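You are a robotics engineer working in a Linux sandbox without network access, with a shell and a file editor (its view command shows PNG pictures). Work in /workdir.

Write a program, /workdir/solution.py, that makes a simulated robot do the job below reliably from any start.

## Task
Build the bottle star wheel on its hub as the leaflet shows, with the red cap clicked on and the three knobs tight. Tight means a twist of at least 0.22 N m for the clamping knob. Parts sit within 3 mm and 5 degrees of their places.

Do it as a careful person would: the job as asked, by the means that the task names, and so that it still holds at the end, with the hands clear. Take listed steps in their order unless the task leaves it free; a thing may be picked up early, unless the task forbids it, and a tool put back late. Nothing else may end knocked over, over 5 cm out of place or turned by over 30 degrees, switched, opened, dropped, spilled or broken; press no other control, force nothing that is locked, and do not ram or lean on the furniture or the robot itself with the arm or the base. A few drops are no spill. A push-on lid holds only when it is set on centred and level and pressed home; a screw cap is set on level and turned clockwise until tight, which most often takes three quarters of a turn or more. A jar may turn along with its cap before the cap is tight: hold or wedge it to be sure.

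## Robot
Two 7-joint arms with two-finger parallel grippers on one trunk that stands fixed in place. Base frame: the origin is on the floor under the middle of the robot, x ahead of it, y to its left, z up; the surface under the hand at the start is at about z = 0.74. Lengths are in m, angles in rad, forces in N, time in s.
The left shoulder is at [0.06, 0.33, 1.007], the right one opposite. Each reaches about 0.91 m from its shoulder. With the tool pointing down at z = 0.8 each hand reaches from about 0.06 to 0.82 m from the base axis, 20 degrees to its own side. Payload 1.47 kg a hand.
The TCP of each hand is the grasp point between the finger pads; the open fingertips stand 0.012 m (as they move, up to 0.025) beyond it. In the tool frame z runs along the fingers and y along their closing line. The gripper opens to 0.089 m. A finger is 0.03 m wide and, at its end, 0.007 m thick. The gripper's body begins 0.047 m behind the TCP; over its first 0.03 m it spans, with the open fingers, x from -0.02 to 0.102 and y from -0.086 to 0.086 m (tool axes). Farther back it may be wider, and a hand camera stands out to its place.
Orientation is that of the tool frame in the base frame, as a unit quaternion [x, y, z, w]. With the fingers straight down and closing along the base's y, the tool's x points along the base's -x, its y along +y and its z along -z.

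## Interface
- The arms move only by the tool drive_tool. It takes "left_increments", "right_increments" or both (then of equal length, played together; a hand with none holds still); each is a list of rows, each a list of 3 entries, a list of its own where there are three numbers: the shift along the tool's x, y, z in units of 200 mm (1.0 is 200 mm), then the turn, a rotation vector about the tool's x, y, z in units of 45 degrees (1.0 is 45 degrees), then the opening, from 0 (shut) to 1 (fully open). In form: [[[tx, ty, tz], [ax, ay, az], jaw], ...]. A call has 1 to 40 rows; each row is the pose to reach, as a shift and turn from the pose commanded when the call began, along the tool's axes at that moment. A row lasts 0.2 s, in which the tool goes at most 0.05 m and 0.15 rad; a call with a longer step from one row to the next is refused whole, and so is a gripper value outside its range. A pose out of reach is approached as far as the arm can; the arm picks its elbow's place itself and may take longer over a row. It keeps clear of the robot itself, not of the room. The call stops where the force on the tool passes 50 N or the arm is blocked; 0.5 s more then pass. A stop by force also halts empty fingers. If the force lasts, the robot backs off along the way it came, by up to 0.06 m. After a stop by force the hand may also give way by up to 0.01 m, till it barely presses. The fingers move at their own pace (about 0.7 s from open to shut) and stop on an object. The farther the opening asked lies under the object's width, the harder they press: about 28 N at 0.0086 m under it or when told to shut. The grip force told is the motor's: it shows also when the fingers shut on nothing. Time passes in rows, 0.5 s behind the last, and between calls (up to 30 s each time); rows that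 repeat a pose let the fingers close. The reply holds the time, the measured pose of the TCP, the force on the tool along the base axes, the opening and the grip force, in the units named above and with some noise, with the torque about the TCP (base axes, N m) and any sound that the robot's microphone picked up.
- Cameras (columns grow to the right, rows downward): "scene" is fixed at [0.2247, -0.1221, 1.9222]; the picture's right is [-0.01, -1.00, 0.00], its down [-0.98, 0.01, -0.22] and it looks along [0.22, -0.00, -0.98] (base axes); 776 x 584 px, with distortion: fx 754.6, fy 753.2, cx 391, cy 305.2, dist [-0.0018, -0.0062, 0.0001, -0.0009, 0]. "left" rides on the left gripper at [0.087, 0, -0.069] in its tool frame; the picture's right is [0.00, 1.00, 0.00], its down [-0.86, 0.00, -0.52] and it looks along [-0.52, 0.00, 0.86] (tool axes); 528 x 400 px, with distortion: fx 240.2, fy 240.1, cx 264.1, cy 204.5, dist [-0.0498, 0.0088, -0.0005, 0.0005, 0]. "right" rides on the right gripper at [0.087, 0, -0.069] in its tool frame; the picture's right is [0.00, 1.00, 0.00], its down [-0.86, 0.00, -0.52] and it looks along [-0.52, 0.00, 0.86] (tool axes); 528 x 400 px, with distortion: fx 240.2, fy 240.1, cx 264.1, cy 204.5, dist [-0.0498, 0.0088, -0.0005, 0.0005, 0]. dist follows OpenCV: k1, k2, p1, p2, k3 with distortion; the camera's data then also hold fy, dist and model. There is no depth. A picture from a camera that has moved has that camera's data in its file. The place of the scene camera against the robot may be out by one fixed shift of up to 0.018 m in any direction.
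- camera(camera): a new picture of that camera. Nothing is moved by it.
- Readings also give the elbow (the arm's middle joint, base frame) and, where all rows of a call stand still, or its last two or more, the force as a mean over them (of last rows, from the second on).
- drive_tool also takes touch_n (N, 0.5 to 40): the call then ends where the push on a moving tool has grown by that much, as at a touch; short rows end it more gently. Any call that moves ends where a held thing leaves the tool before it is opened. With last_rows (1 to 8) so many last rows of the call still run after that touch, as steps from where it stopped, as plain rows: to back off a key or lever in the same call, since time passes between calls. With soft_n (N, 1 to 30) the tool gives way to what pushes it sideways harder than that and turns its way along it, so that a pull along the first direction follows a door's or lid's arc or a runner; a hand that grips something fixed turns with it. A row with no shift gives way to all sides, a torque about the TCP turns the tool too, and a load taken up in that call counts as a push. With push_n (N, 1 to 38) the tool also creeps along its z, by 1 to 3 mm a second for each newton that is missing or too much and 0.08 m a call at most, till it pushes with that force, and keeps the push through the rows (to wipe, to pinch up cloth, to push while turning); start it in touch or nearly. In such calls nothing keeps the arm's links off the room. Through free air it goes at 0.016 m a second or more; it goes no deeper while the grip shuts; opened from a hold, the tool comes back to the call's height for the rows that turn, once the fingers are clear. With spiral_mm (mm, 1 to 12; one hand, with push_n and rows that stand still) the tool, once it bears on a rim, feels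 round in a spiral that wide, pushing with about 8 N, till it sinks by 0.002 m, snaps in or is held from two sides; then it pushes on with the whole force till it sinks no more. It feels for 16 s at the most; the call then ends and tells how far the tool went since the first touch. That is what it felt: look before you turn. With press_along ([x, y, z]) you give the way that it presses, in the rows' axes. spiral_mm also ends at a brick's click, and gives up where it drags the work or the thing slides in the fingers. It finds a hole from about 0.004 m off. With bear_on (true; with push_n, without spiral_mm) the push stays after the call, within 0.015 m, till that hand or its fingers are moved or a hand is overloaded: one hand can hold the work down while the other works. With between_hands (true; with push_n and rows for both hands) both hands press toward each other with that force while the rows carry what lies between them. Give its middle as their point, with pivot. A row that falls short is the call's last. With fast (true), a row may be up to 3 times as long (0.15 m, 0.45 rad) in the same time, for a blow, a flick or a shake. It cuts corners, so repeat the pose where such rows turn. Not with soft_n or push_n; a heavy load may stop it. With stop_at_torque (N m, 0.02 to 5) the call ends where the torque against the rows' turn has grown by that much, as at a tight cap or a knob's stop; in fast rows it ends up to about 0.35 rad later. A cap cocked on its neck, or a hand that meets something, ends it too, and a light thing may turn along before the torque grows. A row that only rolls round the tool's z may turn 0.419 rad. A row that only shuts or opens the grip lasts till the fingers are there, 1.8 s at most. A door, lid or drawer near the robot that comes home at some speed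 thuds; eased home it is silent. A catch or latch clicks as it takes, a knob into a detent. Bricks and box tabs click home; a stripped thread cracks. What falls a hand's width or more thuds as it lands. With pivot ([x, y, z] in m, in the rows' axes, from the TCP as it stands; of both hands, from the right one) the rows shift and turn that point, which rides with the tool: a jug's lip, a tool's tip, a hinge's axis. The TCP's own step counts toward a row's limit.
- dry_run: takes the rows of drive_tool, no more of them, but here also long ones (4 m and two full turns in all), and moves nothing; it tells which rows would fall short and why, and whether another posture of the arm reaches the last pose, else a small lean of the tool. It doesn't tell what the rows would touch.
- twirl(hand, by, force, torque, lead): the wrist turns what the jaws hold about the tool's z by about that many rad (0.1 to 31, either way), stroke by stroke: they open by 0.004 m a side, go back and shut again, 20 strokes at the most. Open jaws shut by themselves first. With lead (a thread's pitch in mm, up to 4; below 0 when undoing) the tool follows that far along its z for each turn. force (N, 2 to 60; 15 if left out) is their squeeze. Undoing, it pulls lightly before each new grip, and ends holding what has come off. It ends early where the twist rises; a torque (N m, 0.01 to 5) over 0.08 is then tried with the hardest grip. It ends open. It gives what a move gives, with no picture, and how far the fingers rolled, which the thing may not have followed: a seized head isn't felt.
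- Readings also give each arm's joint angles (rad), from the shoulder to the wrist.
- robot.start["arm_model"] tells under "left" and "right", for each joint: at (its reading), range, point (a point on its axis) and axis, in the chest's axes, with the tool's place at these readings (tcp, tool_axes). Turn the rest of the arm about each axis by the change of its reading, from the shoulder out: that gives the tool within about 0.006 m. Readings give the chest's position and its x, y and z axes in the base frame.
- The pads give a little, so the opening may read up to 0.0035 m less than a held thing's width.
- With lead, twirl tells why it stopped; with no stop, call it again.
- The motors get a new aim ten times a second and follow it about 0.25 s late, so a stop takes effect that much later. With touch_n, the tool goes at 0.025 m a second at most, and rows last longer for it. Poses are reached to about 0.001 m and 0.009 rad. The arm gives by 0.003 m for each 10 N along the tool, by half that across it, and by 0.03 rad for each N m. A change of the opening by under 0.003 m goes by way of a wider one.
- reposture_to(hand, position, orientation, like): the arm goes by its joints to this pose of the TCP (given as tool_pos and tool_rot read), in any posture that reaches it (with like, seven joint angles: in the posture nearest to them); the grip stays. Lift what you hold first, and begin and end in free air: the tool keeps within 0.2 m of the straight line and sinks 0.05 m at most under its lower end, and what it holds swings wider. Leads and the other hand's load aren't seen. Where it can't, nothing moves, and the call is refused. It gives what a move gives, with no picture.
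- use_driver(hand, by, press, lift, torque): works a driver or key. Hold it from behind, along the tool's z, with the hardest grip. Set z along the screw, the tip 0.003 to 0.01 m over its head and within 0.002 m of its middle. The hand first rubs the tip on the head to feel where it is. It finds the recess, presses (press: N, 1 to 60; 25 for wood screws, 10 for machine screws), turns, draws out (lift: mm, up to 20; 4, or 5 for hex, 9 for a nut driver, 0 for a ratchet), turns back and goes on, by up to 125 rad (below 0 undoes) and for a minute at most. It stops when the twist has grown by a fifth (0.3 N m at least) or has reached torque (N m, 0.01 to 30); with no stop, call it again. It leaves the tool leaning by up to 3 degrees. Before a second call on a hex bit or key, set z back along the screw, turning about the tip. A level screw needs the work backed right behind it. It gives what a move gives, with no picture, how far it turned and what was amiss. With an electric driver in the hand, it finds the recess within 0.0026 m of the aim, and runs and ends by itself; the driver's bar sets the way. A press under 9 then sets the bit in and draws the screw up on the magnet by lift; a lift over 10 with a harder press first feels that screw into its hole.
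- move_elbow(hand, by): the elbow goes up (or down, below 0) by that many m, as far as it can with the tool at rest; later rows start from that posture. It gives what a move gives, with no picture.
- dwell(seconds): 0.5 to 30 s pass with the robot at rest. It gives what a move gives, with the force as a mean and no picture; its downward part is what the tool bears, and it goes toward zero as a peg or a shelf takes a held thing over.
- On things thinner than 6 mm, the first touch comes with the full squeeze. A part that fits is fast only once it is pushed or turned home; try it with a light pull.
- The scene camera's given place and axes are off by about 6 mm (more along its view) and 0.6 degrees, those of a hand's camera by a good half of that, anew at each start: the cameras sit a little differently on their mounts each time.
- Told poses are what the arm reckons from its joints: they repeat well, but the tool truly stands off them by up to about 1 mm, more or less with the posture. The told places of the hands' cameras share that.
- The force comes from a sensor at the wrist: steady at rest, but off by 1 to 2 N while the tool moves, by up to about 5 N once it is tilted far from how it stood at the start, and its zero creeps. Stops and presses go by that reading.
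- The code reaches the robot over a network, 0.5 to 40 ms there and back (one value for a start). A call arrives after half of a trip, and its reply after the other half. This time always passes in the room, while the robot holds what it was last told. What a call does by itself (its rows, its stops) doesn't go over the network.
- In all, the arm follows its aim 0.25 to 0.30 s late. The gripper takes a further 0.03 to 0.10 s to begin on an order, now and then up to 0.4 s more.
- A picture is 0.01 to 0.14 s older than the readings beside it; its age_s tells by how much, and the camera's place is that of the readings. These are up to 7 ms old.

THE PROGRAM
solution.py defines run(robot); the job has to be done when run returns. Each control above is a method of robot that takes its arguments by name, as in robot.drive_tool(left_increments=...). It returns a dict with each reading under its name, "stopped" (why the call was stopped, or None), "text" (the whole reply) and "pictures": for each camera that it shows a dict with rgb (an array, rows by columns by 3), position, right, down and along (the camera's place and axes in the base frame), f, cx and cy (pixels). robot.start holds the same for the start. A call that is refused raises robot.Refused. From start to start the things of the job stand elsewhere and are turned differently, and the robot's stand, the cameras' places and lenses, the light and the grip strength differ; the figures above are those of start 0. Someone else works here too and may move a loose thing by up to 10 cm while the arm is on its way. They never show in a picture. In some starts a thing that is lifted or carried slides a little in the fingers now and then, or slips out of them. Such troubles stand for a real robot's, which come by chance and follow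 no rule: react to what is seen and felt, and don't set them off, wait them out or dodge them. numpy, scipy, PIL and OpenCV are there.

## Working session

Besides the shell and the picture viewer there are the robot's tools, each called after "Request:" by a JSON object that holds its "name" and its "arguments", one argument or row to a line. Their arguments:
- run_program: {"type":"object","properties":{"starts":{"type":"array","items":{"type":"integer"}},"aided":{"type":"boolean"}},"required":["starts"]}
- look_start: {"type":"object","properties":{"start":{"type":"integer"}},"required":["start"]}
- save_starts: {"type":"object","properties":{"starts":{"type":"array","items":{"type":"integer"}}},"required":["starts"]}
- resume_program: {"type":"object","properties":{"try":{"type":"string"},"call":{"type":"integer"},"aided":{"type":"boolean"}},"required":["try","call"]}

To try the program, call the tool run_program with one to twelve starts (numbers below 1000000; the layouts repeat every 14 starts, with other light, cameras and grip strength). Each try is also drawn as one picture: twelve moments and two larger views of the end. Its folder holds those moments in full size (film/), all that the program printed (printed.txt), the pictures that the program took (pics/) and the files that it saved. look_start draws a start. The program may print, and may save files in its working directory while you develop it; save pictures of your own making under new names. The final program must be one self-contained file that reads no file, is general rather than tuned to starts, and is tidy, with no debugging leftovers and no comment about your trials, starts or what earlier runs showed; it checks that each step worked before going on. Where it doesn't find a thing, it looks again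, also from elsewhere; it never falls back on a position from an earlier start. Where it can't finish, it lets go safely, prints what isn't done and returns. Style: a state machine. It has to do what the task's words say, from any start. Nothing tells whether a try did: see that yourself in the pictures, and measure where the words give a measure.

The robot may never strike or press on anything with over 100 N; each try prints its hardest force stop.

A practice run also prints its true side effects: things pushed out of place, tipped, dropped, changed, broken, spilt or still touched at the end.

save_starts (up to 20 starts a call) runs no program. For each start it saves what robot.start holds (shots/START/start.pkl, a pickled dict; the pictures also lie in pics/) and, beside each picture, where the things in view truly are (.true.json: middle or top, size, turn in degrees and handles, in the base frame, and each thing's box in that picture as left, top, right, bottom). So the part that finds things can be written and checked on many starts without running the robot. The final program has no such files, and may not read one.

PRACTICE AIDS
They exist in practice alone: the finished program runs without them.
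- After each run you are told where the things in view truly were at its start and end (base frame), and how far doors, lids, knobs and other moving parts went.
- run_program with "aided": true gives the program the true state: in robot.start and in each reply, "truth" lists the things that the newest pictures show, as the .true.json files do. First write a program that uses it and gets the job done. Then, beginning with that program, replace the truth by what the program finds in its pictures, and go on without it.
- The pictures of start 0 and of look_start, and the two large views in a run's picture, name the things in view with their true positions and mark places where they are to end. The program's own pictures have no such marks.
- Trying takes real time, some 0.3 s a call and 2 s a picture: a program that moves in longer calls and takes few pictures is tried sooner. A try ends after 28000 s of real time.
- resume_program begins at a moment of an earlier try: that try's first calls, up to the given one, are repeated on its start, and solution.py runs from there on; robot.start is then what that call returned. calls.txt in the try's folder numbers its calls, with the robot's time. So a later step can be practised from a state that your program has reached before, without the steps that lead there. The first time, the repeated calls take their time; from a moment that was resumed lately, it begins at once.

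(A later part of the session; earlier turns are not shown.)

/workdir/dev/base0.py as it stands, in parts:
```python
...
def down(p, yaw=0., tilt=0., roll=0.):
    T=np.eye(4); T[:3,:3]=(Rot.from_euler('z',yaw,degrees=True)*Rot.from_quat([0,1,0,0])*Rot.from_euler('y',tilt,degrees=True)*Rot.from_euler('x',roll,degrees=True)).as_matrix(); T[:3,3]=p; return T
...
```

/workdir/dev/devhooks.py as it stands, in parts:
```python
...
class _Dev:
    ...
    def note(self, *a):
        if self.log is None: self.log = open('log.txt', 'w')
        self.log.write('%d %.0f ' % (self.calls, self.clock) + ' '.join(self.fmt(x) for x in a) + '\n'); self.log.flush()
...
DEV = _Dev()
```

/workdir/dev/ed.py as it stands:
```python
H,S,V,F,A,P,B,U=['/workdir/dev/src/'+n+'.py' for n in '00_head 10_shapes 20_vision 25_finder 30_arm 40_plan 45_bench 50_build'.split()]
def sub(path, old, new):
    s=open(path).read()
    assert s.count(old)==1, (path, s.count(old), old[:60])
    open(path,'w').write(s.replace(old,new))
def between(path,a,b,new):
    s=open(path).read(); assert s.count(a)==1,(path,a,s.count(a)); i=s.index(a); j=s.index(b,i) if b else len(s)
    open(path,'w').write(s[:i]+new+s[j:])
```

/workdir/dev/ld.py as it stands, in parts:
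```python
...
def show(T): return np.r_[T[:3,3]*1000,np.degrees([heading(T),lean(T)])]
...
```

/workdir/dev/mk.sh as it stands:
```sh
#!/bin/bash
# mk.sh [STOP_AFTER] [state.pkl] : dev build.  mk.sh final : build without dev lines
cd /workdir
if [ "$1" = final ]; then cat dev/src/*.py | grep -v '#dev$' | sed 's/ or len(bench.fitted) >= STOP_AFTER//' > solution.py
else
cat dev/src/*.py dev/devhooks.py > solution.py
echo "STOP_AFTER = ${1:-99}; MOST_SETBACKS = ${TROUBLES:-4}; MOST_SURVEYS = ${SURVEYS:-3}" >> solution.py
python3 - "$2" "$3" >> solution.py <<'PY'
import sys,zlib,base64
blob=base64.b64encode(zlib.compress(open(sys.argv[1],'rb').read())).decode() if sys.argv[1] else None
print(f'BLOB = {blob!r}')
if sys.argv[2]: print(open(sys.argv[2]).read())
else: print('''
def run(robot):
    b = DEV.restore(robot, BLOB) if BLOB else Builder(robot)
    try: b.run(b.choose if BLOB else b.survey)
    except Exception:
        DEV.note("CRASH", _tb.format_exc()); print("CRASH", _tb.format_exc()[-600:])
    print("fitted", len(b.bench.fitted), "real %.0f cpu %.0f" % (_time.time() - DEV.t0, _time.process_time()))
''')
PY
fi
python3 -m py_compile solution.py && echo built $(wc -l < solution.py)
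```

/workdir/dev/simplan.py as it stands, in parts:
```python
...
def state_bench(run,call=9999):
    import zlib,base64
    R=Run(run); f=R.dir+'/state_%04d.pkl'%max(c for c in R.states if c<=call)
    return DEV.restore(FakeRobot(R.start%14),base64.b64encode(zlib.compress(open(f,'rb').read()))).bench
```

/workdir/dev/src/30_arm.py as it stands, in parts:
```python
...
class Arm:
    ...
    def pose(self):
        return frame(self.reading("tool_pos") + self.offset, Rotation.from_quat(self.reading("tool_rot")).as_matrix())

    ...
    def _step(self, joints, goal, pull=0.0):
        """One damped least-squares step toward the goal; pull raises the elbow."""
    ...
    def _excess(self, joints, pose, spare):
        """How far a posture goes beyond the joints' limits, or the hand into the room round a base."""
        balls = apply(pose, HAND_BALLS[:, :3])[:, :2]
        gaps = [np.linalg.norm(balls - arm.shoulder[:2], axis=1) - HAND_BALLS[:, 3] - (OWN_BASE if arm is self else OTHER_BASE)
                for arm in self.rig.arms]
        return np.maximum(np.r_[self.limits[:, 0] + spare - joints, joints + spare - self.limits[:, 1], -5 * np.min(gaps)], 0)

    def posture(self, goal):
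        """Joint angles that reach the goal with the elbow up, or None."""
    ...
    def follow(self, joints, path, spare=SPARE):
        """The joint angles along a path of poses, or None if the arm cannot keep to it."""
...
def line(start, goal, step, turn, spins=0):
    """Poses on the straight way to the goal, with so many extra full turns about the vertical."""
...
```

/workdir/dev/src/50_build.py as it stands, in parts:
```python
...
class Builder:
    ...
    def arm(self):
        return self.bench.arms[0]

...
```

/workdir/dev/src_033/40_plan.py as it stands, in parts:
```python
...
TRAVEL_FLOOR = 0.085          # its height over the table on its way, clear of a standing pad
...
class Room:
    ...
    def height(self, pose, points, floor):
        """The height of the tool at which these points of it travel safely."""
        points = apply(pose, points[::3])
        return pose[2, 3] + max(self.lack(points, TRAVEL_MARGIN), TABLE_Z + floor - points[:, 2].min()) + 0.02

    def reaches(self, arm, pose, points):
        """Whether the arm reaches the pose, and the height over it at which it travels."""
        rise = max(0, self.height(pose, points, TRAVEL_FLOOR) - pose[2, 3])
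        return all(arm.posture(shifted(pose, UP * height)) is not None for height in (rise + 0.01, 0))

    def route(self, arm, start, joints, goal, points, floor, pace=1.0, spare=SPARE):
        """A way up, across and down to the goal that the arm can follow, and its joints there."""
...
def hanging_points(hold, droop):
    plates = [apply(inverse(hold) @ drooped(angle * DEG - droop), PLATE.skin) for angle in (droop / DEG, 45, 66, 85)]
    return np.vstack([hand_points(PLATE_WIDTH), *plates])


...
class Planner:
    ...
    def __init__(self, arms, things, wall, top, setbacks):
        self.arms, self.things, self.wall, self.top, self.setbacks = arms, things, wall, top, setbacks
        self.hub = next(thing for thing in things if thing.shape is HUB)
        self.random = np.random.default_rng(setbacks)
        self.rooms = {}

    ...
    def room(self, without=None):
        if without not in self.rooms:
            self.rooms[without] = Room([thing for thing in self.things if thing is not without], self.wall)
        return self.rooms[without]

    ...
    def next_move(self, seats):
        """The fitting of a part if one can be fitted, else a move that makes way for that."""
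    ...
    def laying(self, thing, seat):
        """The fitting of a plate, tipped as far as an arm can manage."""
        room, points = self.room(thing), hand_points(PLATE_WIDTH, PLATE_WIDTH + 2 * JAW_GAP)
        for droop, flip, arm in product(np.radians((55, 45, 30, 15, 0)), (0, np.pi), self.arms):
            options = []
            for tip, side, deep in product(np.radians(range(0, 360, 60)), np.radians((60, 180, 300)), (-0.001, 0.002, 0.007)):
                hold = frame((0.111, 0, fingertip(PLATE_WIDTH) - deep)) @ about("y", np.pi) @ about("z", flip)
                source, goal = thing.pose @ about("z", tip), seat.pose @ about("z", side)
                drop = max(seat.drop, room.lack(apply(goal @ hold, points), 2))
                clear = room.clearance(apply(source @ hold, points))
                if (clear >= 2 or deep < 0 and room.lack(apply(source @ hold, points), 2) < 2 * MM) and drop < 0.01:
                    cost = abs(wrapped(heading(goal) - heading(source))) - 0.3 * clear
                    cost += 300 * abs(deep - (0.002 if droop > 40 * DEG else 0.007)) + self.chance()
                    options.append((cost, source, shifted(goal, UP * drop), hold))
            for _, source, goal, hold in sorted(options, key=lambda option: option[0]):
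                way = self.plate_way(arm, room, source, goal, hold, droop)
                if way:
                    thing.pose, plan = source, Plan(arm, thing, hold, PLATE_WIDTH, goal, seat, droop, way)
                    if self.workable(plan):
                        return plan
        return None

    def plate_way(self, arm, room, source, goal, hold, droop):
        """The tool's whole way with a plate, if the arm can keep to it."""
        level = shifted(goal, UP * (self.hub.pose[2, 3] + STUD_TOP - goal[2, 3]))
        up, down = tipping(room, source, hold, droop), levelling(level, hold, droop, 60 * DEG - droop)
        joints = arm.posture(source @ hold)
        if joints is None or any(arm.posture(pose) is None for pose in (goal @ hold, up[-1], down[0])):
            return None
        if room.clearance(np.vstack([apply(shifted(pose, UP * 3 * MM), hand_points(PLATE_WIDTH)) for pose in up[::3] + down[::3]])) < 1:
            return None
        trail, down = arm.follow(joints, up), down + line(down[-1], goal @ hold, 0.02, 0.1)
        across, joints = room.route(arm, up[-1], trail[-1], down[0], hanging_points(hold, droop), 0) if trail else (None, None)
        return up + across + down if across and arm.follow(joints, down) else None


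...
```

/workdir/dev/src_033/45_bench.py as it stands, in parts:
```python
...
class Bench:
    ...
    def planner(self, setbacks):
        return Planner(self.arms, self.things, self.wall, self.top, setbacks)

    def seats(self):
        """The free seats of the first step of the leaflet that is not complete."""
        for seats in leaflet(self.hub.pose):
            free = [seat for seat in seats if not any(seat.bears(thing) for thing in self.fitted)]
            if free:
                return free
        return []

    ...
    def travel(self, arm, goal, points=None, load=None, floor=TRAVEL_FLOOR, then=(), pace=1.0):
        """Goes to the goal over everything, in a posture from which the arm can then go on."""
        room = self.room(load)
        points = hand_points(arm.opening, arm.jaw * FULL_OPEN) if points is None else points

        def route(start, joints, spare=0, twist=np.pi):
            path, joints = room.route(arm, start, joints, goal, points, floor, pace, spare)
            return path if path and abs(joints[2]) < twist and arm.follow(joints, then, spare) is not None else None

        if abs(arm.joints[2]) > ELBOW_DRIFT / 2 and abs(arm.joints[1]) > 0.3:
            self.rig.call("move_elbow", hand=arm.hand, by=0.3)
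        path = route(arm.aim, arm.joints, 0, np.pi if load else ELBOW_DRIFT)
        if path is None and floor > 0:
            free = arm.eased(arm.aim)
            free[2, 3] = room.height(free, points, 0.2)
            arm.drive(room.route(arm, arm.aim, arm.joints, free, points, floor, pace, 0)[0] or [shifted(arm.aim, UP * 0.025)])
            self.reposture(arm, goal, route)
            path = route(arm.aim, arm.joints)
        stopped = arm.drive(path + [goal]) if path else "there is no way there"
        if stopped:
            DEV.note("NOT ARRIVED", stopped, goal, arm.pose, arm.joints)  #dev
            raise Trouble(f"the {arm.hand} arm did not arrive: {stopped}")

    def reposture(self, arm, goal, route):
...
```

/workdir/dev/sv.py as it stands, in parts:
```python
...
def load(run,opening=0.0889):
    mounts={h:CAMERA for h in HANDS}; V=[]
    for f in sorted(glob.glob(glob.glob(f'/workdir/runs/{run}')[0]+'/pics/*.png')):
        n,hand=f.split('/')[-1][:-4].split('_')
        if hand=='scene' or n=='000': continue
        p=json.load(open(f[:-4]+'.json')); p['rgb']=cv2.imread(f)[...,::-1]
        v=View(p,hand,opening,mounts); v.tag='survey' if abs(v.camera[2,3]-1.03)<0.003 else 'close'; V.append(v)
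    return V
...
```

```bash
cd /workdir; awk '{print $1,$2,$4}' runs/034_start109/calls.txt | awk '$3!="drive_tool"' | sed -n '45,130p' | tr '\n' ';'; cat dev/devhooks.py
```

```text
80 103.0 camera;82 108.1 reposture_to;84 111.1 camera;86 114.1 camera;88 117.0 camera;90 121.1 camera;92 125.1 camera;95 135.9 camera;97 138.8 camera;99 142.0 camera;100 142.9 move_elbow;102 145.3 camera;104 150.3 reposture_to;106 153.2 camera;108 156.3 camera;110 159.2 camera;112 163.5 camera;114 167.8 camera;115 198.9 move_elbow;117 205.9 camera;119 207.5 camera;124 214.4 camera;126 217.9 camera;132 224.5 camera;134 227.6 camera;136 229.1 camera;141 235.5 camera;143 239.4 camera;149 245.7 camera;151 254.0 reposture_to;154 259.6 camera;156 261.2 camera;161 271.2 camera;163 276.8 camera;167 291.0 camera;173 300.5 camera;175 303.7 camera;177 307.9 camera;179 312.2 camera;181 317.1 camera;183 318.6 camera;188 324.8 camera;190 328.3 camera;200 341.4 camera;202 346.8 camera;204 348.4 camera;209 354.7 camera;211 358.2 camera;221 370.8 camera;223 377.8 reposture_to;226 387.3 reposture_to;228 390.7 camera;230 392.3 camera;235 398.7 camera;237 404.5 camera;243 414.1 camera;245 416.3 camera;247 417.9 camera;252 430.0 camera;254 433.9 camera;260 442.7 camera;262 451.4 reposture_to;264 454.7 camera;266 456.2 camera;271 466.3 camera;274 469.9 camera;282 489.8 camera;284 493.6 camera;286 497.5 camera;288 505.5 camera;290 507.0 camera;295 517.3 camera;298 520.9 camera;306 541.0 camera;308 544.8 camera;310 548.7 camera;312 558.3 reposture_to;314 561.5 camera;316 563.1 camera;321 573.2 camera;324 576.6 camera;332 596.5 camera;334 600.4 camera;336 604.4 camera;338 614.5 camera;340 616.0 camera;

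# ---- dev hooks (not in the final program)
import pickle as _pickle, time as _time, base64 as _b64, zlib as _zlib, traceback as _tb
np.set_printoptions(precision=2, suppress=True, linewidth=220)
def _show(T): return np.r_[T[:3, 3] * 1000, np.degrees([heading(T), lean(T)])].round(1)
class _Dev:
    calls = 0; clock = 0; log = None; t0 = _time.time()
    def fmt(self, a):
        if isinstance(a, np.ndarray) and a.shape == (4, 4): return ' '.join(str(_show(a)).split())
        if isinstance(a, np.ndarray): return ' '.join(str(a).split())
        if isinstance(a, (float, np.floating)): return '%.3g' % a
        return str(a)
    def note(self, *a):
        if self.log is None: self.log = open('log.txt', 'w')
        self.log.write('%d %.0f ' % (self.calls, self.clock) + ' '.join(self.fmt(x) for x in a) + '\n'); self.log.flush()
    def things(self, tag, things):
        for t in things: self.note(tag, t.shape.name, t.pose, t.merit)
    def called(self, rig, control, arm=None):
        self.calls += 1
        if arm:
            with open('views.txt', 'a') as f: f.write(' '.join(map(str, [self.calls, arm.opening, *arm.offset, *arm.joints])) + '\n')
        if control != 'camera':
            r = rig.readings; self.clock = r['clock']
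            extra = [l[:400] for l in r['text'].split('\n') if l.strip() and 'joints allow' not in l and 'stops so far' not in l and not l.startswith(('left_', 'right_', 'clock', 'chest', 'stopped in'))]
            if extra: self.note('    TEXT', control, extra, [k for k in r if 'joints allow' not in k and not k.startswith(('left_', 'right_', 'clock', 'chest', 'stopped', 'text', 'pictures'))])
    def feel(self, tag, arm, why=None):
        self.note(tag, arm.pose[:3, 3] * 1e3, 'F', arm.reading('contact_force'), 'Tq', arm.reading('wrist_torque'), 'op %.1f' % (arm.opening * 1e3), arm.reading('grasp_force'), why and why[:90])
    def snapshot(self, b):
        be = b.bench; idx = lambda t: be.things.index(t)
        s = dict(things=[(t.shape.name, t.pose, t.loose, t.merit, t.moves) for t in be.things], fitted=[idx(t) for t in be.fitted], wall=np.packbits(be.wall), top=np.packbits(be.top),
                 mounts=dict(be.rig.mounts), arms=[(a.hand, a.aim, a.jaw, a.offset) for a in be.arms], calls=self.calls, unsure=be.unsure,
                 start={k: be.rig.robot.start[k] for k in ('arm_model', 'chest position', 'chest axes')}, extra={k: v for k, v in vars(b).items() if isinstance(v, (int, float, bool))})
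        _pickle.dump(s, open('state_%04d.pkl' % self.calls, 'wb'))
    def restore(self, robot, blob):
        s = _pickle.loads(_zlib.decompress(_b64.b64decode(blob)))
        for k, v in s['start'].items(): robot.start[k] = v
        b = Builder(robot); be = b.bench; shapes = {x.name: x for x in LARGE + SMALL}
        for n, p, l, m, mv in s['things']:
            be.things.append(Thing(shapes[n], p, l, m)); be.things[-1].moves = mv; be.things[-1].pose = p
        be.fitted += [be.things[i] for i in s['fitted']]
        un = lambda x: np.unpackbits(x)[:be.wall.size].reshape(be.wall.shape) > 0
        be.wall, be.top, be.unsure = un(s['wall']), un(s['top']), s['unsure']
        be.ready = True; be.rig.mounts.update(s['mounts']); by = {a.hand: a for a in be.arms}
        be.arms[:] = [by[a[0]] for a in s['arms']]
        for h, aim, jaw, off in s['arms']: by[h].aim, by[h].jaw, by[h].offset = aim, jaw, off
        vars(b).update(s['extra']); self.calls = s['calls']
        return b
DEV = _Dev()
```

View /workdir/runs/034_start109/film.png

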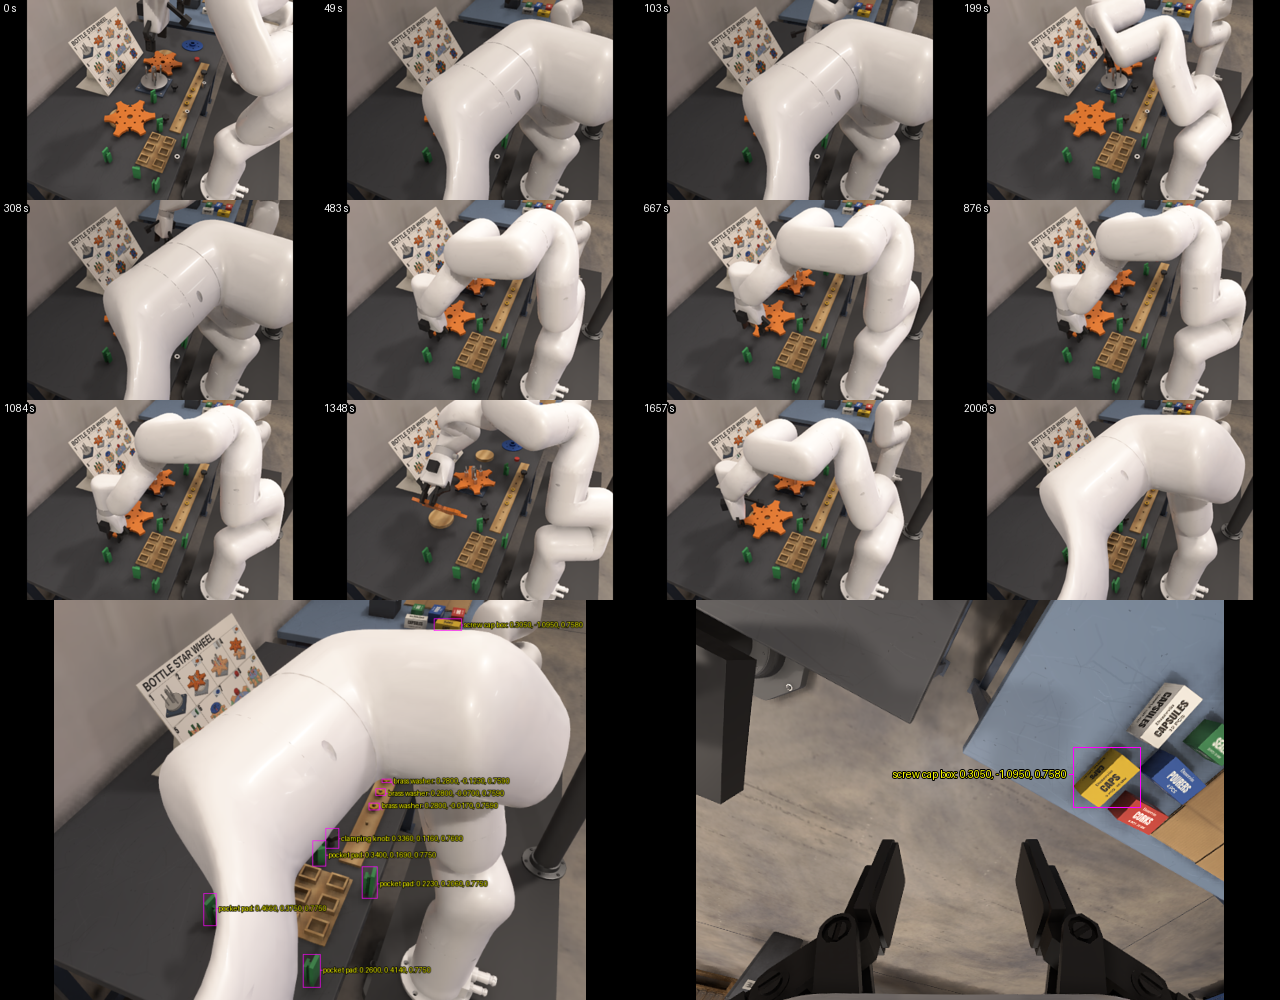

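```bash
cd /workdir; sed -i 's/MOST_SURVEYS = ${SURVEYS:-3}"/MOST_SURVEYS = ${SURVEYS:-3}; MOST_MOVES = ${MOVES:-30}"/' dev/mk.sh; cat > /tmp/e.py <<'EOF'
exec(open('dev/ed.py').read())
sub(B, """            DEV.note("NOT ARRIVED", stopped, goal, arm.pose, arm.joints)  #dev
""", """            DEV.note("NOT ARRIVED", stopped, goal, arm.pose, arm.joints)  #dev
            _pickle.dump(dict(aim=arm.aim, joints=arm.joints, goal=goal, points=points, floor=floor, then=list(then), pace=pace, hand=arm.hand), open("noway_%04d.pkl" % DEV.calls, "wb"))  #dev
""")
EOF
python3 /tmp/e.py; MOVES=4 TROUBLES=6 SURVEYS=4 dev/mk.sh 5
```

```text
built 2374
```

Request:
{"name": "run_program", "arguments": {
  "starts": [109,123,137]
}}

```text
start 109: the program ran to its end; ended at 670 s after 361 calls; force stops 0; side effects: none; picture: runs/035_start109/film.png
truly, at the start (base frame, m): star plate middle [0.483, 0.165, 0.764], turned -4.0 degrees; star plate middle [0.503, -0.281, 0.762], turned 102.0 degrees; pocket pad middle [0.338, 0.392, 0.775], turned 98.0 degrees; pocket pad middle [0.223, 0.206, 0.775], turned -175.0 degrees; pocket pad middle [0.432, 0.017, 0.775], turned -27.0 degrees; pocket pad middle [0.26, 0.414, 0.775], turned 177.0 degrees; pocket pad middle [0.34, 0.169, 0.775], turned -50.0 degrees; pocket pad middle [0.466, 0.375, 0.775], turned -10.0 degrees; spacer middle [0.26, 0.051, 0.763], turned 9.0 degrees; brass washer middle [0.28, -0.017, 0.759], turned -90.0 degrees; spacer middle [0.229, 0.28, 0.755], turned 133.0 degrees; brass washer middle [0.28, -0.07, 0.759], turned -90.0 degrees; spacer middle [0.239, -0.181, 0.755], turned -120.0 degrees; brass washer middle [0.28, -0.123, 0.759], turned -90.0 degrees; clamp disc middle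 [0.406, -0.558, 0.75], turned -98.0 degrees; clamping knob middle [0.336, 0.116, 0.76], turned 171.0 degrees
truly, at the end (base frame, m): star plate middle [0.485, 0.166, 0.764], turned -2.0 degrees; star plate middle [0.48, -0.1, 0.781], turned 90.0 degrees; pocket pad middle [0.338, 0.392, 0.775], turned 98.0 degrees; pocket pad middle [0.223, 0.206, 0.775], turned -175.0 degrees; pocket pad middle [0.26, 0.414, 0.775], turned 177.0 degrees; pocket pad middle [0.34, 0.169, 0.775], turned -50.0 degrees; pocket pad middle [0.466, 0.375, 0.775], turned -10.0 degrees; spacer middle [0.522, -0.1, 0.802], turned 13.0 degrees; brass washer middle [0.28, -0.017, 0.759], turned -90.0 degrees; brass washer middle [0.28, -0.07, 0.759], turned -90.0 degrees; spacer middle [0.459, -0.063, 0.802], turned -117.0 degrees; clamping knob middle [0.372, 0.04, 0.76], turned -104.0 degrees; screw cap box middle [0.305, -1.095, 0.758], turned -3.0 degrees
Setback: the left arm did not arrive: there is no way there.
Setback: the left arm did not arrive: there is no way there.
Setback: the left arm did not arrive: there is no way there.
Setback: the left arm did not arrive: there is no way there.
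Not fitted: 1 x star plate, 1 x clamp disc, 1 x red cap, 6 x pad, 3 x washer, 3 x knob
fitted 4 real 512 cpu 104

start 123: the program ran to its end; ended at 494 s after 284 calls; force stops 0; side effects: none; picture: runs/035_start123/film.png
truly, at the start (base frame, m): star plate middle [0.483, 0.165, 0.764], turned -4.0 degrees; star plate middle [0.503, -0.281, 0.762], turned 102.0 degrees; pocket pad middle [0.338, 0.392, 0.775], turned 97.0 degrees; pocket pad middle [0.223, 0.206, 0.775], turned -175.0 degrees; pocket pad middle [0.432, 0.017, 0.775], turned -27.0 degrees; pocket pad middle [0.26, 0.414, 0.775], turned 177.0 degrees; pocket pad middle [0.34, 0.169, 0.775], turned -50.0 degrees; pocket pad middle [0.466, 0.375, 0.775], turned -10.0 degrees; spacer middle [0.26, 0.05, 0.763], turned 9.0 degrees; brass washer middle [0.28, -0.017, 0.759], turned -90.0 degrees; spacer middle [0.229, 0.28, 0.755], turned 133.0 degrees; brass washer middle [0.28, -0.07, 0.759], turned -90.0 degrees; spacer middle [0.239, -0.181, 0.755], turned -120.0 degrees; brass washer middle [0.28, -0.123, 0.759], turned -90.0 degrees; clamp disc middle [0.406, -0.559, 0.75], turned -98.0 degrees; clamping knob middle [0.336, 0.116, 0.76], turned 171.0 degrees
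truly, at the end (base frame, m): star plate middle [0.48, -0.1, 0.781], turned 90.0 degrees; pocket pad middle [0.354, -0.248, 0.775], turned -27.0 degrees; pocket pad middle [0.466, 0.375, 0.775], turned -10.0 degrees; spacer middle [0.459, -0.063, 0.802], turned 16.0 degrees; spacer middle [0.459, -0.137, 0.802], turned 71.0 degrees; brass washer middle [0.28, -0.07, 0.759], turned -90.0 degrees; spacer middle [0.522, -0.1, 0.802], turned -136.0 degrees; brass washer middle [0.28, -0.123, 0.759], turned -90.0 degrees; clamp disc middle [0.406, -0.559, 0.75], turned -98.0 degrees; clamping knob middle [0.259, -0.249, 0.768], turned -119.0 degrees; shaft cap middle [0.336, -0.407, 0.748], turned -19.0 degrees; screw cap box middle [0.305, -1.095, 0.758], turned -3.0 degrees
Not fitted: 1 x clamp disc, 1 x red cap, 6 x pad, 3 x washer, 3 x knob
fitted 5 real 408 cpu 82

start 137: the program ran to its end; ended at 491 s after 283 calls; force stops 0; side effects: none; picture: runs/035_start137/film.png
truly, at the start (base frame, m): star plate middle [0.483, 0.165, 0.764], turned -4.0 degrees; star plate middle [0.503, -0.281, 0.762], turned 102.0 degrees; pocket pad middle [0.338, 0.392, 0.775], turned 97.0 degrees; pocket pad middle [0.223, 0.206, 0.775], turned -175.0 degrees; pocket pad middle [0.432, 0.017, 0.775], turned -27.0 degrees; pocket pad middle [0.26, 0.414, 0.775], turned 177.0 degrees; pocket pad middle [0.34, 0.169, 0.775], turned -50.0 degrees; pocket pad middle [0.466, 0.375, 0.775], turned -10.0 degrees; spacer middle [0.26, 0.05, 0.763], turned 9.0 degrees; brass washer middle [0.28, -0.017, 0.759], turned -90.0 degrees; spacer middle [0.229, 0.28, 0.755], turned 133.0 degrees; brass washer middle [0.28, -0.07, 0.759], turned -90.0 degrees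; spacer middle [0.239, -0.181, 0.755], turned -120.0 degrees; brass washer middle [0.28, -0.123, 0.759], turned -90.0 degrees; clamp disc middle [0.406, -0.559, 0.75], turned -98.0 degrees; clamping knob middle [0.336, 0.116, 0.76], turned 171.0 degrees
truly, at the end (base frame, m): star plate middle [0.48, -0.1, 0.823], turned -30.0 degrees; star plate middle [0.48, -0.1, 0.781], turned 90.0 degrees; pocket pad middle [0.338, 0.392, 0.775], turned 97.0 degrees; pocket pad middle [0.223, 0.206, 0.775], turned -175.0 degrees; pocket pad middle [0.354, -0.247, 0.775], turned -27.0 degrees; pocket pad middle [0.26, 0.414, 0.775], turned 177.0 degrees; pocket pad middle [0.34, 0.169, 0.775], turned -50.0 degrees; pocket pad middle [0.466, 0.375, 0.775], turned -10.0 degrees; spacer middle [0.459, -0.064, 0.802], turned 3.0 degrees; brass washer middle [0.28, -0.017, 0.759], turned -90.0 degrees; spacer middle [0.459, -0.137, 0.802], turned 97.0 degrees; brass washer middle [0.28, -0.07, 0.759], turned -90.0 degrees; spacer middle [0.522, -0.1, 0.802], turned -102.0 degrees; brass washer middle [0.28, -0.123, 0.759], turned -90.0 degrees; clamp disc middle [0.406, -0.559, 0.75], turned -98.0 degrees; clamping knob middle [0.336, 0.116, 0.76], turned 171.0 degrees
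Not fitted: 1 x clamp disc, 1 x red cap, 6 x pad, 3 x washer, 3 x knob
fitted 5 real 413 cpu 97
```

```bash
cd /workdir; ls runs/035_start109 | tr '\n' ' '; echo; awk '$1>=255' runs/035_start109/log.txt | grep -v "recheck\|== " | cut -c1-260 | head -50; echo; for s in 123 137; do grep "PLAN.*star" runs/035_start$s/log.txt | cut -c1-220; done; cat dev/basefuzz.py; cat dev/simplan.py
```

```text
calls.txt film film.png log.txt noway_0269.pkl noway_0293.pkl noway_0317.pkl noway_0343.pkl pics printed.txt solution.py state_0114.pkl state_0132.pkl state_0152.pkl state_0183.pkl state_0204.pkl state_0221.pkl state_0242.pkl state_0260.pkl state_0284.pkl state_0308.pkl state_0332.pkl state_0358.pkl views.txt 
256 445   inserted [ 459.14 -136.01 828.02] F [0.2 0.1 0. ] Tq [ 0.02 0.03 -0.01] op 18.8 27.7 None
256 445   short [-0.06 -0.24 -0.34 4.1 -3.74 3.99]
260 449   wheel [ 1.01 -0.75 -0.36 -1.25 2.02 -0.55] 0.754
260 449   CHECK spacer [ -0.53 -0.12 0.41 -12.25 2.52 -44.09] 0.591
260 449 PLAN left star plate [482.8 165.6 757.7 86.2 0. ] -> [480.1 -99. 818. 60.1 0. ] seat w 28 droop 55 tool [490.3 276.4 775.5 -93.8 180. ] tilt 0.00926
264 458   seen [-0.34 0.19 -0.24 -0.2 1.73 0.6 ] 0.743 [0.76]
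267 463   gripped [490.54 276.39 774.82] F [-0.1 0.1 -0.1] Tq [ 0. -0.01 0. ] op 28.1 27.9 None
269 468   swivel 0.692 [ 0.89 -0.31 0.63 5.71 0. 16.28] [0.6] op 28.1
269 468 NOT ARRIVED there is no way there [ 496. -72. 1105.3 -118.3 125. ] [489.1 263.4 967.5 -94.3 125. ] [ 0.56 0.19 0.02 1.98 -0.8 1.58 -0.81]
269 468 TROUBLE the left arm did not arrive: there is no way there 
272 472   swivel 0.853 [-0.01 -0.02 -0.04 -0.14 0. -0.63] [0.61] op 28.1
284 500 large star plate [484.7 165.7 757.5 27.1 0. ] 0.826
284 500 PLAN left star plate [484.7 165.7 757.5 87.1 0. ] -> [480.1 -99. 818. 60.1 0. ] seat w 28 droop 55 tool [490.4 276.5 775.2 -92.9 180. ] tilt 0.0212
288 509   seen [-0.25 0.51 -0.32 1.77 1.48 0.46] 0.744 [0.76]
291 514   gripped [490.14 277.49 775.02] F [-0.5 -0.9 -0.1] Tq [ 0.03 -0.04 0. ] op 28.1 28.3 None
293 519   swivel 0.409 [ 0.87 -0.33 0.39 3.74 0. 9.32] [0.61] op 28.1
293 519 NOT ARRIVED there is no way there [ 496.1 -71.8 1105.8 -119. 125. ] [489.8 264.2 967.8 -93. 124.8] [ 0.69 0.2 -0.13 1.98 -0.78 1.57 -0.81]
293 519 TROUBLE the left arm did not arrive: there is no way there 
296 523   swivel 0.482 [-0.01 -0.02 0.02 0.77 0. -0.08] [0.61] op 28.1
308 551 large star plate [485.4 166.7 757.5 27.6 0. ] 0.824
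308 551 PLAN left star plate [485.4 166.7 757.5 27.6 0. ] -> [480.1 -99. 818. 60.1 0. ] seat w 28 droop 55 tool [ 583.8 218.2 775.2 -152.4 180. ] tilt 0.0251
312 562   seen [ 0.25 0.44 0.14 -0.49 1.1 0.34] 0.749 [0.75]
315 568   gripped [583.94 219.09 775.82] F [ 0.2 -0.6 -0.1] Tq [ 0.06 -0.01 0.03] op 28.1 27.6 None
317 573   swivel 1.88 [ 0.43 -0.31 0.29 -0. 0. 0.14] [0.59] op 28.1
317 573 NOT ARRIVED there is no way there [ 495.6 -72.6 1105.6 -119.9 125. ] [ 572.4 212.3 968.4 -152.3 125.1] [ 0.48 -0.05 -0.06 2.33 -1.41 0.71 -1.15]
317 573 TROUBLE the left arm did not arrive: there is no way there 
320 576   swivel 1.91 [ 0. -0.03 -0. 0.81 0. 0.42] [0.6] op 28.1
332 604 large star plate [485.2 166.4 757.6 27.8 0. ] 0.828
332 604 PLAN left star plate [485.2 166.4 757.6 27.8 0. ] -> [480.1 -99. 818. 60.1 0. ] seat w 28 droop 55 tool [ 583.3 218.2 775.3 -152.2 180. ] tilt 0.0247
333 608 reposture left [ 0.26 -0.05 0.08 2.06 0.01 1.14 1.61] [ 0.1 0. 0. 1.77 0. 1.37 -2.55]
338 619   seen [ 0.28 0.44 -0.01 -0.71 0.47 0.29] 0.749 [0.76]
341 623   gripped [583.34 219.39 775.42] F [ 0. -0.6 -0.4] Tq [ 0.05 -0.01 0.03] op 28.1 28.2 None
343 629   swivel 1.46 [ 0.67 -0.33 0.52 1.35 0. 1.53] [0.61] op 28.1
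343 629 NOT ARRIVED there is no way there [ 495.8 -72.3 1105.6 -119.8 125. ] [ 571.8 212.5 968.5 -151.9 125.1] [ 0.63 -0.05 -0.2 2.33 -1.41 0.73 -1.15]
343 629 TROUBLE the left arm did not arrive: there is no way there 
346 632   swivel 1.46 [ 0.01 -0.02 0. -0.47 0. -0.47] [0.6] op 28.1
358 660 large star plate [484.6 166.3 757.4 27.7 0. ] 0.831
359 664 reposture left [ 0.29 -0.05 0.05 2.09 0.01 1.11 1.62] [-1.18 0. 0. 1.77 0. 1.37 -1.71]

152 260 PLAN right star plate [ 503. -280.4 755.8 -47.4 3.9] -> [479.7 -99.7 778.2 -60. 0. ] seat w 28 droop 55 tool [ 577.1 -360.7 785.9 132.6 176.1] tilt -3.84
254 430 PLAN right star plate [482.7 165. 757.4 -33.9 0. ] -> [479.7 -99.7 818. -60. 0. ] seat w 28 droop 55 tool [574.8 103.1 780.1 146.1 180. ] tilt 0.0187
151 246 PLAN right star plate [ 503.7 -281.2 755.6 -47.5 3.9] -> [ 480.7 -100.2 778.2 -60.1 0. ] seat w 28 droop 55 tool [ 577.6 -361.6 785.8 132.5 176.1] tilt -3.88
251 427 PLAN right star plate [484.5 164.9 757.7 -33.9 0. ] -> [ 480.7 -100.2 818. -60.1 0. ] seat w 28 droop 55 tool [576.6 102.9 783.5 146.1 180. ] tilt -0.00894
# native layouts with pose noise: L:seed
_n=__name__; __name__='x'; exec(open('/workdir/dev/simplan.py').read()); __name__=_n
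for arg in sys.argv[1:]:
    L,seed=map(int,arg.split(':')); rng=np.random.default_rng(seed*100+L); b=bench_of(L); T0=time.time(); out=[]
    for t in b.things:
        if t.loose: t.pose=nudged(t.pose,np.r_[rng.normal(0,0.8*MM,3),rng.normal(0,0.4*DEG,3)])
    try:
        while b.seats() and len(out)<45:
            seats=b.seats()
            if not any(t.loose and t.shape is seats[0].shape for t in b.things): out.append('MISSING'); break
            plan=b.planner(0).next_move(seats); t=plan.thing; b.arms.sort(key=lambda a:a is not plan.arm)
            if t.shape is PLATE and lean(t.pose)<2*DEG and t.pose[2,3]>0.752 and b.missing([RISER]*2): b.things.append(Thing(RISER,upright((*t.pose[:2,3],TABLE_Z))))
            out.append(t.shape.name.split()[-1][:2]+('' if plan.seat else '>%.0f'%(lean(plan.goal)/DEG))+('D%.0f'%(plan.droop/DEG) if t.shape is PLATE else ''))
            t.pose=plan.goal
            if plan.seat: b.count_as_fitted(t,plan.seat)
            else: t.moves+=1
    except Trouble as e: out.append('FAIL %s %s'%(e,[show(t.pose).round().tolist() for t in b.things if t.loose and t.shape is seats[0].shape]))
    print(arg,len(out),' '.join(o for o in out if len(o)>2),'%.0fs'%(time.time()-T0),flush=True)
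_n=__name__; __name__='x'; exec(open('/workdir/dev/replay.py').read()); __name__=_n
class FakeRobot:
    def __init__(s,L): s.start=pickle.load(open(f'/workdir/shots/{L}/start.pkl','rb'))
def bench_of(L):
    f=[f for f in glob.glob('/workdir/dev/cache/r_*.pkl') if int(f[-6:-4])%14==L][0]; T,top,wall=pickle.load(open(f,'rb'))
    b=Bench(FakeRobot(L)); b.things=[Thing(SHAPES[n],p,l,m) for n,p,l,m in T]; b.top,b.wall=top,wall; return b
tl=lambda T:'%.0f'%np.degrees(np.arctan2(T[2,0],-T[2,2]))
def simulate(L,b=None,stop=None):
    b=b or bench_of(L); out=[]; T0=time.time()
    while len(out)<45:
        seats=b.seats()
        if not seats or seats[0].shape is stop: break
        if not any(t.loose and t.shape is seats[0].shape for t in b.things): out.append('MISSING '+seats[0].shape.name); break
        t0=time.time()
        try: plan=b.planner(0).next_move(seats)
        except Trouble as e: out.append('FAIL '+str(e)+str([show(t.pose).round() for t in b.things if t.loose and t.shape is seats[0].shape])); break
        t=plan.thing; b.arms.sort(key=lambda a:a is not plan.arm)
        d=f'{plan.arm.hand[0].upper()}:{t.shape.name.split()[-1]}'
        if t.shape is PLATE:
            d+='(D%.0f psi%.0f%s)'%(plan.droop/DEG,heading(plan.goal)/DEG,' out' if plan.hold[0,0]>0 else '')
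            if lean(t.pose)<2*DEG and t.pose[2,3]>0.752 and b.missing([RISER]*2): b.things.append(Thing(RISER,upright((*t.pose[:2,3],TABLE_Z))))
        elif not plan.seat: d+='[%.0f>%.0f w%.0f tilt %s>%s %s to %s]'%(lean(t.pose)/DEG,lean(plan.goal)/DEG,plan.width/MM,tl(t.pose@plan.hold),tl(plan.goal@plan.hold),(t.middle[:2]*100).round().astype(int),(plan.goal[:2,3]*100).round().astype(int))
        elif t.shape is PAD: d+='%.0f'%(plan.width/MM)
        if time.time()-t0>4: d+='<%.0fs>'%(time.time()-t0)
        out.append(d)
        if plan.seat: t.pose=plan.goal; b.count_as_fitted(t,plan.seat)
        else: t.pose=plan.goal; t.moves+=1
    print(L," ".join(o for o in out if "(" in o or "FAIL" in o or "MISS" in o or "<" in o or '[' in o),len(out),'%.0fs'%(time.time()-T0),flush=True); return b
if __name__=='__main__':
  for L in map(int,sys.argv[1:]): simulate(L)
def state_bench(run,call=9999):
    import zlib,base64
    R=Run(run); f=R.dir+'/state_%04d.pkl'%max(c for c in R.states if c<=call)
    return DEV.restore(FakeRobot(R.start%14),base64.b64encode(zlib.compress(open(f,'rb').read()))).bench
```

```bash
cd /workdir; cat > dev/t109.py <<'EOF'
_n=__name__; __name__='x'; exec(open('/workdir/dev/simplan.py').read()); __name__=_n
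b=state_bench('035_start109',260); N=pickle.load(open('runs/035_start109/noway_0269.pkl','rb'))
plan=b.planner(0).next_move(b.seats()); arm=plan.arm; room=b.room(plan.thing)
print(arm.hand, show(plan.thing.pose@plan.hold), arm.limits.T)
j=arm.posture(plan.thing.pose@plan.hold); tr=arm.follow(j,plan.way)
for k in range(0,len(tr),4): print(k,show(plan.way[k]).round(),tr[k])
print('real',show(N['aim']),N['joints'],show(N['goal']))
print('posture at goal',arm.posture(N['goal']), arm.posture(N['then'][0]))
def trace(j,path):
    for k,g in enumerate(path):
        for _ in range(3): j,e=arm._step(j,g)
        ex=arm._excess(j,g,0)
        if k%3==0 or e>0.003 or ex.any(): print(k,show(g).round(),j,'%.4f'%e,ex[ex>0],np.nonzero(ex)[0])
        if e>0.003 or ex.any(): break
    return j
path,jj=room.route(arm,N['aim'],N['joints'],N['goal'],N['points'],0,0.6,0)
print(path is None)
if path: 
    j=trace(N['joints'],path); trace(j,N['then'])
else: trace(N['joints'],line(N['aim'],N['goal'],0.024,0.08))
EOF
dev/prep.sh dev/t109.py x 2>&1 | cut -c1-200 | head -70; cat dev/prep.sh
```

```text
left [490.28 276.4 775.5 -93.84 179.98] [[-2.97 -1.94 -2.97 0.42 -1.9 0.2 -2.97]
 [ 2.97 1.98 2.97 3.08 1.9 3.03 2.97]]
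0 [490. 276. 787. -94. 177.] [ 0.17 0.21 -0.03 2.38 -0.09 0.57 -1.42]
4 [490. 273. 832. -94. 165.] [ 0.29 0.13 -0.06 2.31 -0.36 0.78 -1.14]
8 [490. 270. 874. -94. 153.] [ 0.37 0.11 -0.03 2.22 -0.53 1.02 -0.96]
12 [490. 267. 911. -94. 141.] [ 0.44 0.13 0. 2.12 -0.66 1.26 -0.86]
16 [489. 264. 941. -94. 129.] [ 0.51 0.19 0.03 2.03 -0.77 1.47 -0.79]
20 [489. 263. 964. -94. 125.] [ 0.54 0.2 0.04 1.99 -0.8 1.57 -0.79]
24 [489. 263. 986. -94. 125.] [ 0.54 0.17 0.04 1.97 -0.8 1.61 -0.83]
28 [ 486. 140. 1043. -104. 125.] [ 0.69 0.27 0.15 1.67 -0.8 1.8 -0.9 ]
32 [ 430. 25. 1078. -117. 125.] [ 0.87 0.33 0.26 1.5 -0.84 1.93 -0.94]
36 [ 496. -72. 1105. -120. 125.] [ 1.06 0.98 0.16 0.42 -1.08 2.16 -1.35]
40 [ 496. -72. 1013. -120. 125.] [ 0.94 0.83 0.27 0.93 -1. 1.97 -1.03]
44 [ 507. -52. 997. -120. 133.] [ 0.8 0.7 0.33 1.13 -0.89 1.82 -0.99]
48 [ 519. -31. 972. -120. 144.] [ 0.63 0.59 0.39 1.32 -0.76 1.6 -1. ]
52 [ 528. -15. 942. -120. 155.] [ 0.47 0.52 0.43 1.48 -0.62 1.39 -1.05]
56 [ 534. -6. 910. -120. 166.] [ 0.33 0.5 0.47 1.59 -0.48 1.2 -1.14]
60 [ 536. -3. 878. -120. 177.] [ 0.2 0.51 0.51 1.68 -0.34 1.04 -1.26]
real [489.08 263.7 967.51 -94.04 125.01] [ 0.56 0.19 0.02 1.98 -0.8 1.58 -0.81] [ 495.96 -72.01 1105.28 -118.31 125. ]
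posture at goal None [ 1.09 0.9 -0.02 0.63 -0.88 2.06 -1.25]
True
0 [490. 243. 976. -96. 125.] [ 0.58 0.2 0.04 1.95 -0.79 1.6 -0.81] 0.0000 [] []
3 [ 491. 180. 1002. -100. 125.] [ 0.65 0.26 0.09 1.8 -0.79 1.7 -0.84] 0.0000 [] []
6 [ 492. 117. 1028. -105. 125.] [ 0.73 0.34 0.14 1.62 -0.81 1.79 -0.89] 0.0000 [] []
9 [ 493. 54. 1054. -109. 125.] [ 0.81 0.46 0.17 1.39 -0.84 1.89 -0.95] 0.0000 [] []
12 [ 495. -9. 1079. -114. 125.] [ 0.91 0.62 0.18 1.08 -0.91 2. -1.06] 0.0000 [] []
15 [ 496. -72. 1105. -118. 125.] [ 1.08 1.03 0.08 0.35 -1.04 2.17 -1.37] 0.0025 [0.07] [3]
left [490.28 276.4 775.5 -93.84 179.98] [[-2.97 -1.94 -2.97 0.42 -1.9 0.2 -2.97]
 [ 2.97 1.98 2.97 3.08 1.9 3.03 2.97]]
0 [490. 276. 787. -94. 177.] [ 0.17 0.21 -0.03 2.38 -0.09 0.57 -1.42]
4 [490. 273. 832. -94. 165.] [ 0.29 0.13 -0.06 2.31 -0.36 0.78 -1.14]
8 [490. 270. 874. -94. 153.] [ 0.37 0.11 -0.03 2.22 -0.53 1.02 -0.96]
12 [490. 267. 911. -94. 141.] [ 0.44 0.13 0. 2.12 -0.66 1.26 -0.86]
16 [489. 264. 941. -94. 129.] [ 0.51 0.19 0.03 2.03 -0.77 1.47 -0.79]
20 [489. 263. 964. -94. 125.] [ 0.54 0.2 0.04 1.99 -0.8 1.57 -0.79]
24 [489. 263. 986. -94. 125.] [ 0.54 0.17 0.04 1.97 -0.8 1.61 -0.83]
28 [ 486. 140. 1043. -104. 125.] [ 0.69 0.27 0.15 1.67 -0.8 1.8 -0.9 ]
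32 [ 430. 25. 1078. -117. 125.] [ 0.87 0.33 0.26 1.5 -0.84 1.93 -0.94]
36 [ 496. -72. 1105. -120. 125.] [ 1.06 0.98 0.16 0.42 -1.08 2.16 -1.35]
40 [ 496. -72. 1013. -120. 125.] [ 0.94 0.83 0.27 0.93 -1. 1.97 -1.03]
44 [ 507. -52. 997. -120. 133.] [ 0.8 0.7 0.33 1.13 -0.89 1.82 -0.99]
48 [ 519. -31. 972. -120. 144.] [ 0.63 0.59 0.39 1.32 -0.76 1.6 -1. ]
52 [ 528. -15. 942. -120. 155.] [ 0.47 0.52 0.43 1.48 -0.62 1.39 -1.05]
56 [ 534. -6. 910. -120. 166.] [ 0.33 0.5 0.47 1.59 -0.48 1.2 -1.14]
60 [ 536. -3. 878. -120. 177.] [ 0.2 0.51 0.51 1.68 -0.34 1.04 -1.26]
real [489.08 263.7 967.51 -94.04 125.01] [ 0.56 0.19 0.02 1.98 -0.8 1.58 -0.81] [ 495.96 -72.01 1105.28 -118.31 125. ]
posture at goal None [ 1.09 0.9 -0.02 0.63 -0.88 2.06 -1.25]
True
0 [490. 243. 976. -96. 125.] [ 0.58 0.2 0.04 1.95 -0.79 1.6 -0.81] 0.0000 [] []
3 [ 491. 180. 1002. -100. 125.] [ 0.65 0.26 0.09 1.8 -0.79 1.7 -0.84] 0.0000 [] []
6 [ 492. 117. 1028. -105. 125.] [ 0.73 0.34 0.14 1.62 -0.81 1.79 -0.89] 0.0000 [] []
9 [ 493. 54. 1054. -109. 125.] [ 0.81 0.46 0.17 1.39 -0.84 1.89 -0.95] 0.0000 [] []
12 [ 495. -9. 1079. -114. 125.] [ 0.91 0.62 0.18 1.08 -0.91 2. -1.06] 0.0000 [] []
15 [ 496. -72. 1105. -118. 125.] [ 1.08 1.03 0.08 0.35 -1.04 2.17 -1.37] 0.0025 [0.07] [3]
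#!/bin/bash
# prep.sh script args... : split args over two processes
export OMP_NUM_THREADS=1 OPENBLAS_NUM_THREADS=1; cd /workdir; s=$1; shift; a=(); b=(); i=0
for x in "$@"; do if (( i++ % 2 )); then b+=($x); else a+=($x); fi; done
python3 $s "${a[@]}" > /tmp/o1 2>&1 & python3 $s "${b[@]}" > /tmp/o2 2>&1; wait; cat /tmp/o1 /tmp/o2 | tr -s ' '
```

```bash
cd /workdir; dev/prep.sh dev/basefuzz.py $(for L in 0 1 2 3 4 5 6 7 8 9 10 11 12 13; do echo $L:1; done) | sort -n > /tmp/before.txt; cat > /tmp/e.py <<'EOF'
exec(open('dev/ed.py').read())
sub(P, """    def reaches(self, arm, pose, points):
        \"\"\"Whether the arm reaches the pose, and the height over it at which it travels.\"\"\"
        rise = max(0, self.height(pose, points, TRAVEL_FLOOR) - pose[2, 3])
""", """    def reaches(self, arm, pose, points, floor=TRAVEL_FLOOR):
        \"\"\"Whether the arm reaches the pose, and with some to spare the height over it at which it travels.\"\"\"
        rise = max(0, self.height(pose, points, floor) - pose[2, 3])
""")
sub(P, """        joints = arm.posture(source @ hold)
        if joints is None or any(arm.posture(pose) is None for pose in (goal @ hold, up[-1], down[0])):
            return None
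""", """        joints, hanging = arm.posture(source @ hold), hanging_points(hold, droop)
        if joints is None or arm.posture(goal @ hold) is None or not all(room.reaches(arm, pose, hanging, 0) for pose in (up[-1], down[0])):
            return None
""")
sub(P, "down[0], hanging_points(hold, droop), 0) if trail", "down[0], hanging, 0) if trail")
sub(P, """        self.arms, self.things, self.wall, self.top, self.setbacks = arms, things, wall, top, setbacks
""", """        self.things, self.wall, self.top, self.setbacks = things, wall, top, setbacks
        self.arms = arms[::-1] if setbacks % 3 == 2 else arms
""")
sub(P, """        for droop, flip, arm in product(np.radians((55, 45, 30, 15, 0)), (0, np.pi), self.arms):
""", """        droops = np.roll(np.radians((55, 45, 30, 15, 0)), -(self.setbacks // 4))
        for droop, flip, arm in product(droops, (0, np.pi), self.arms):
""")
EOF
python3 /tmp/e.py; dev/prep.sh dev/basefuzz.py $(for L in 0 1 2 3 4 5 6 7 8 9 10 11 12 13; do echo $L:1; done) | sort -n > /tmp/after.txt; paste -d'\n' /tmp/before.txt /tmp/after.txt; head -5 dev/replay.py | cut -c1-250
```

```text
0:1 26 sp>0 plD55 plD55 pa>0 pa>0 ca>0 kn>0 kn>90 kn>0 16s
0:1 26 sp>0 plD55 plD55 pa>0 pa>0 ca>0 kn>0 kn>90 kn>0 16s
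1:1 23 sp>0 kn>0 plD55 plD55 pa>0 pa>0 14s
1:1 23 sp>0 kn>0 plD55 plD55 pa>0 pa>0 14s
2:1 22 pa>0 kn>0 plD55 plD55 pa>0 14s
2:1 22 pa>0 kn>0 plD55 plD55 pa>0 13s
3:1 25 sp>0 sp>0 kn>0 pa>0 plD55 plD55 pa>0 pa>0 17s
3:1 25 sp>0 sp>0 kn>0 pa>0 plD55 plD55 pa>0 pa>0 17s
4:1 23 kn>0 sp>0 plD55 plD55 pa>0 pa>0 14s
4:1 23 kn>0 sp>0 plD55 plD55 pa>0 pa>0 14s
5:1 23 kn>90 plD55 plD55 pa>0 kn>90 kn>0 13s
5:1 23 kn>90 plD55 plD55 pa>0 kn>90 kn>0 14s
6:1 27 kn>0 kn>0 plD55 sp>0 sp>90 sp>0 plD55 pa>0 pa>0 pa>0 18s
6:1 27 kn>0 kn>0 plD55 sp>0 sp>90 sp>0 plD55 pa>0 pa>0 pa>0 19s
7:1 23 sp>0 kn>90 plD55 plD55 pa>0 kn>0 11s
7:1 23 sp>0 kn>90 plD55 plD55 pa>0 kn>0 12s
8:1 23 kn>0 sp>0 plD0 plD55 pa>0 pa>0 41s
8:1 23 kn>0 sp>0 plD0 plD55 pa>0 pa>0 18s
9:1 22 kn>0 kn>0 pa>0 plD55 plD55 14s
9:1 22 kn>0 kn>0 pa>0 plD55 plD55 14s
10:1 28 sp>0 ca>0 kn>90 sp>0 plD55 plD55 kn>0 kn>90 kn>0 kn>90 kn>0 17s
10:1 28 sp>0 ca>0 kn>90 sp>0 plD55 plD55 kn>0 kn>90 kn>0 kn>90 kn>0 15s
11:1 25 kn>0 pa>0 plD55 sp>0 plD55 pa>0 pa>0 kn>0 19s
11:1 25 kn>0 pa>0 plD55 sp>0 plD55 pa>0 pa>0 kn>0 16s
12:1 28 pa>0 pa>0 plD0 sp>0 sp>0 pa>0 pa>0 sp>0 plD55 pa>0 pa>0 25s
12:1 28 pa>0 pa>0 plD0 sp>0 sp>0 pa>0 pa>0 sp>0 plD55 pa>0 pa>0 23s
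13:1 25 sp>0 sp>0 plD15 plD55 pa>90 pa>0 pa>0 pa>0 26s
13:1 25 sp>0 sp>0 plD15 plD55 pa>90 pa>0 pa>0 pa>0 17s
# offline replay of the survey's finder on a run's sweep pictures
exec(open('/workdir/dev/rv.py').read())
import resource,re
def rss(): return resource.getrusage(resource.RUSAGE_SELF).ru_maxrss//1024
def nums(l): return [np.array(x.split(),float) for x in re.findall(r'\[([^\]]*)\]',l)]
```

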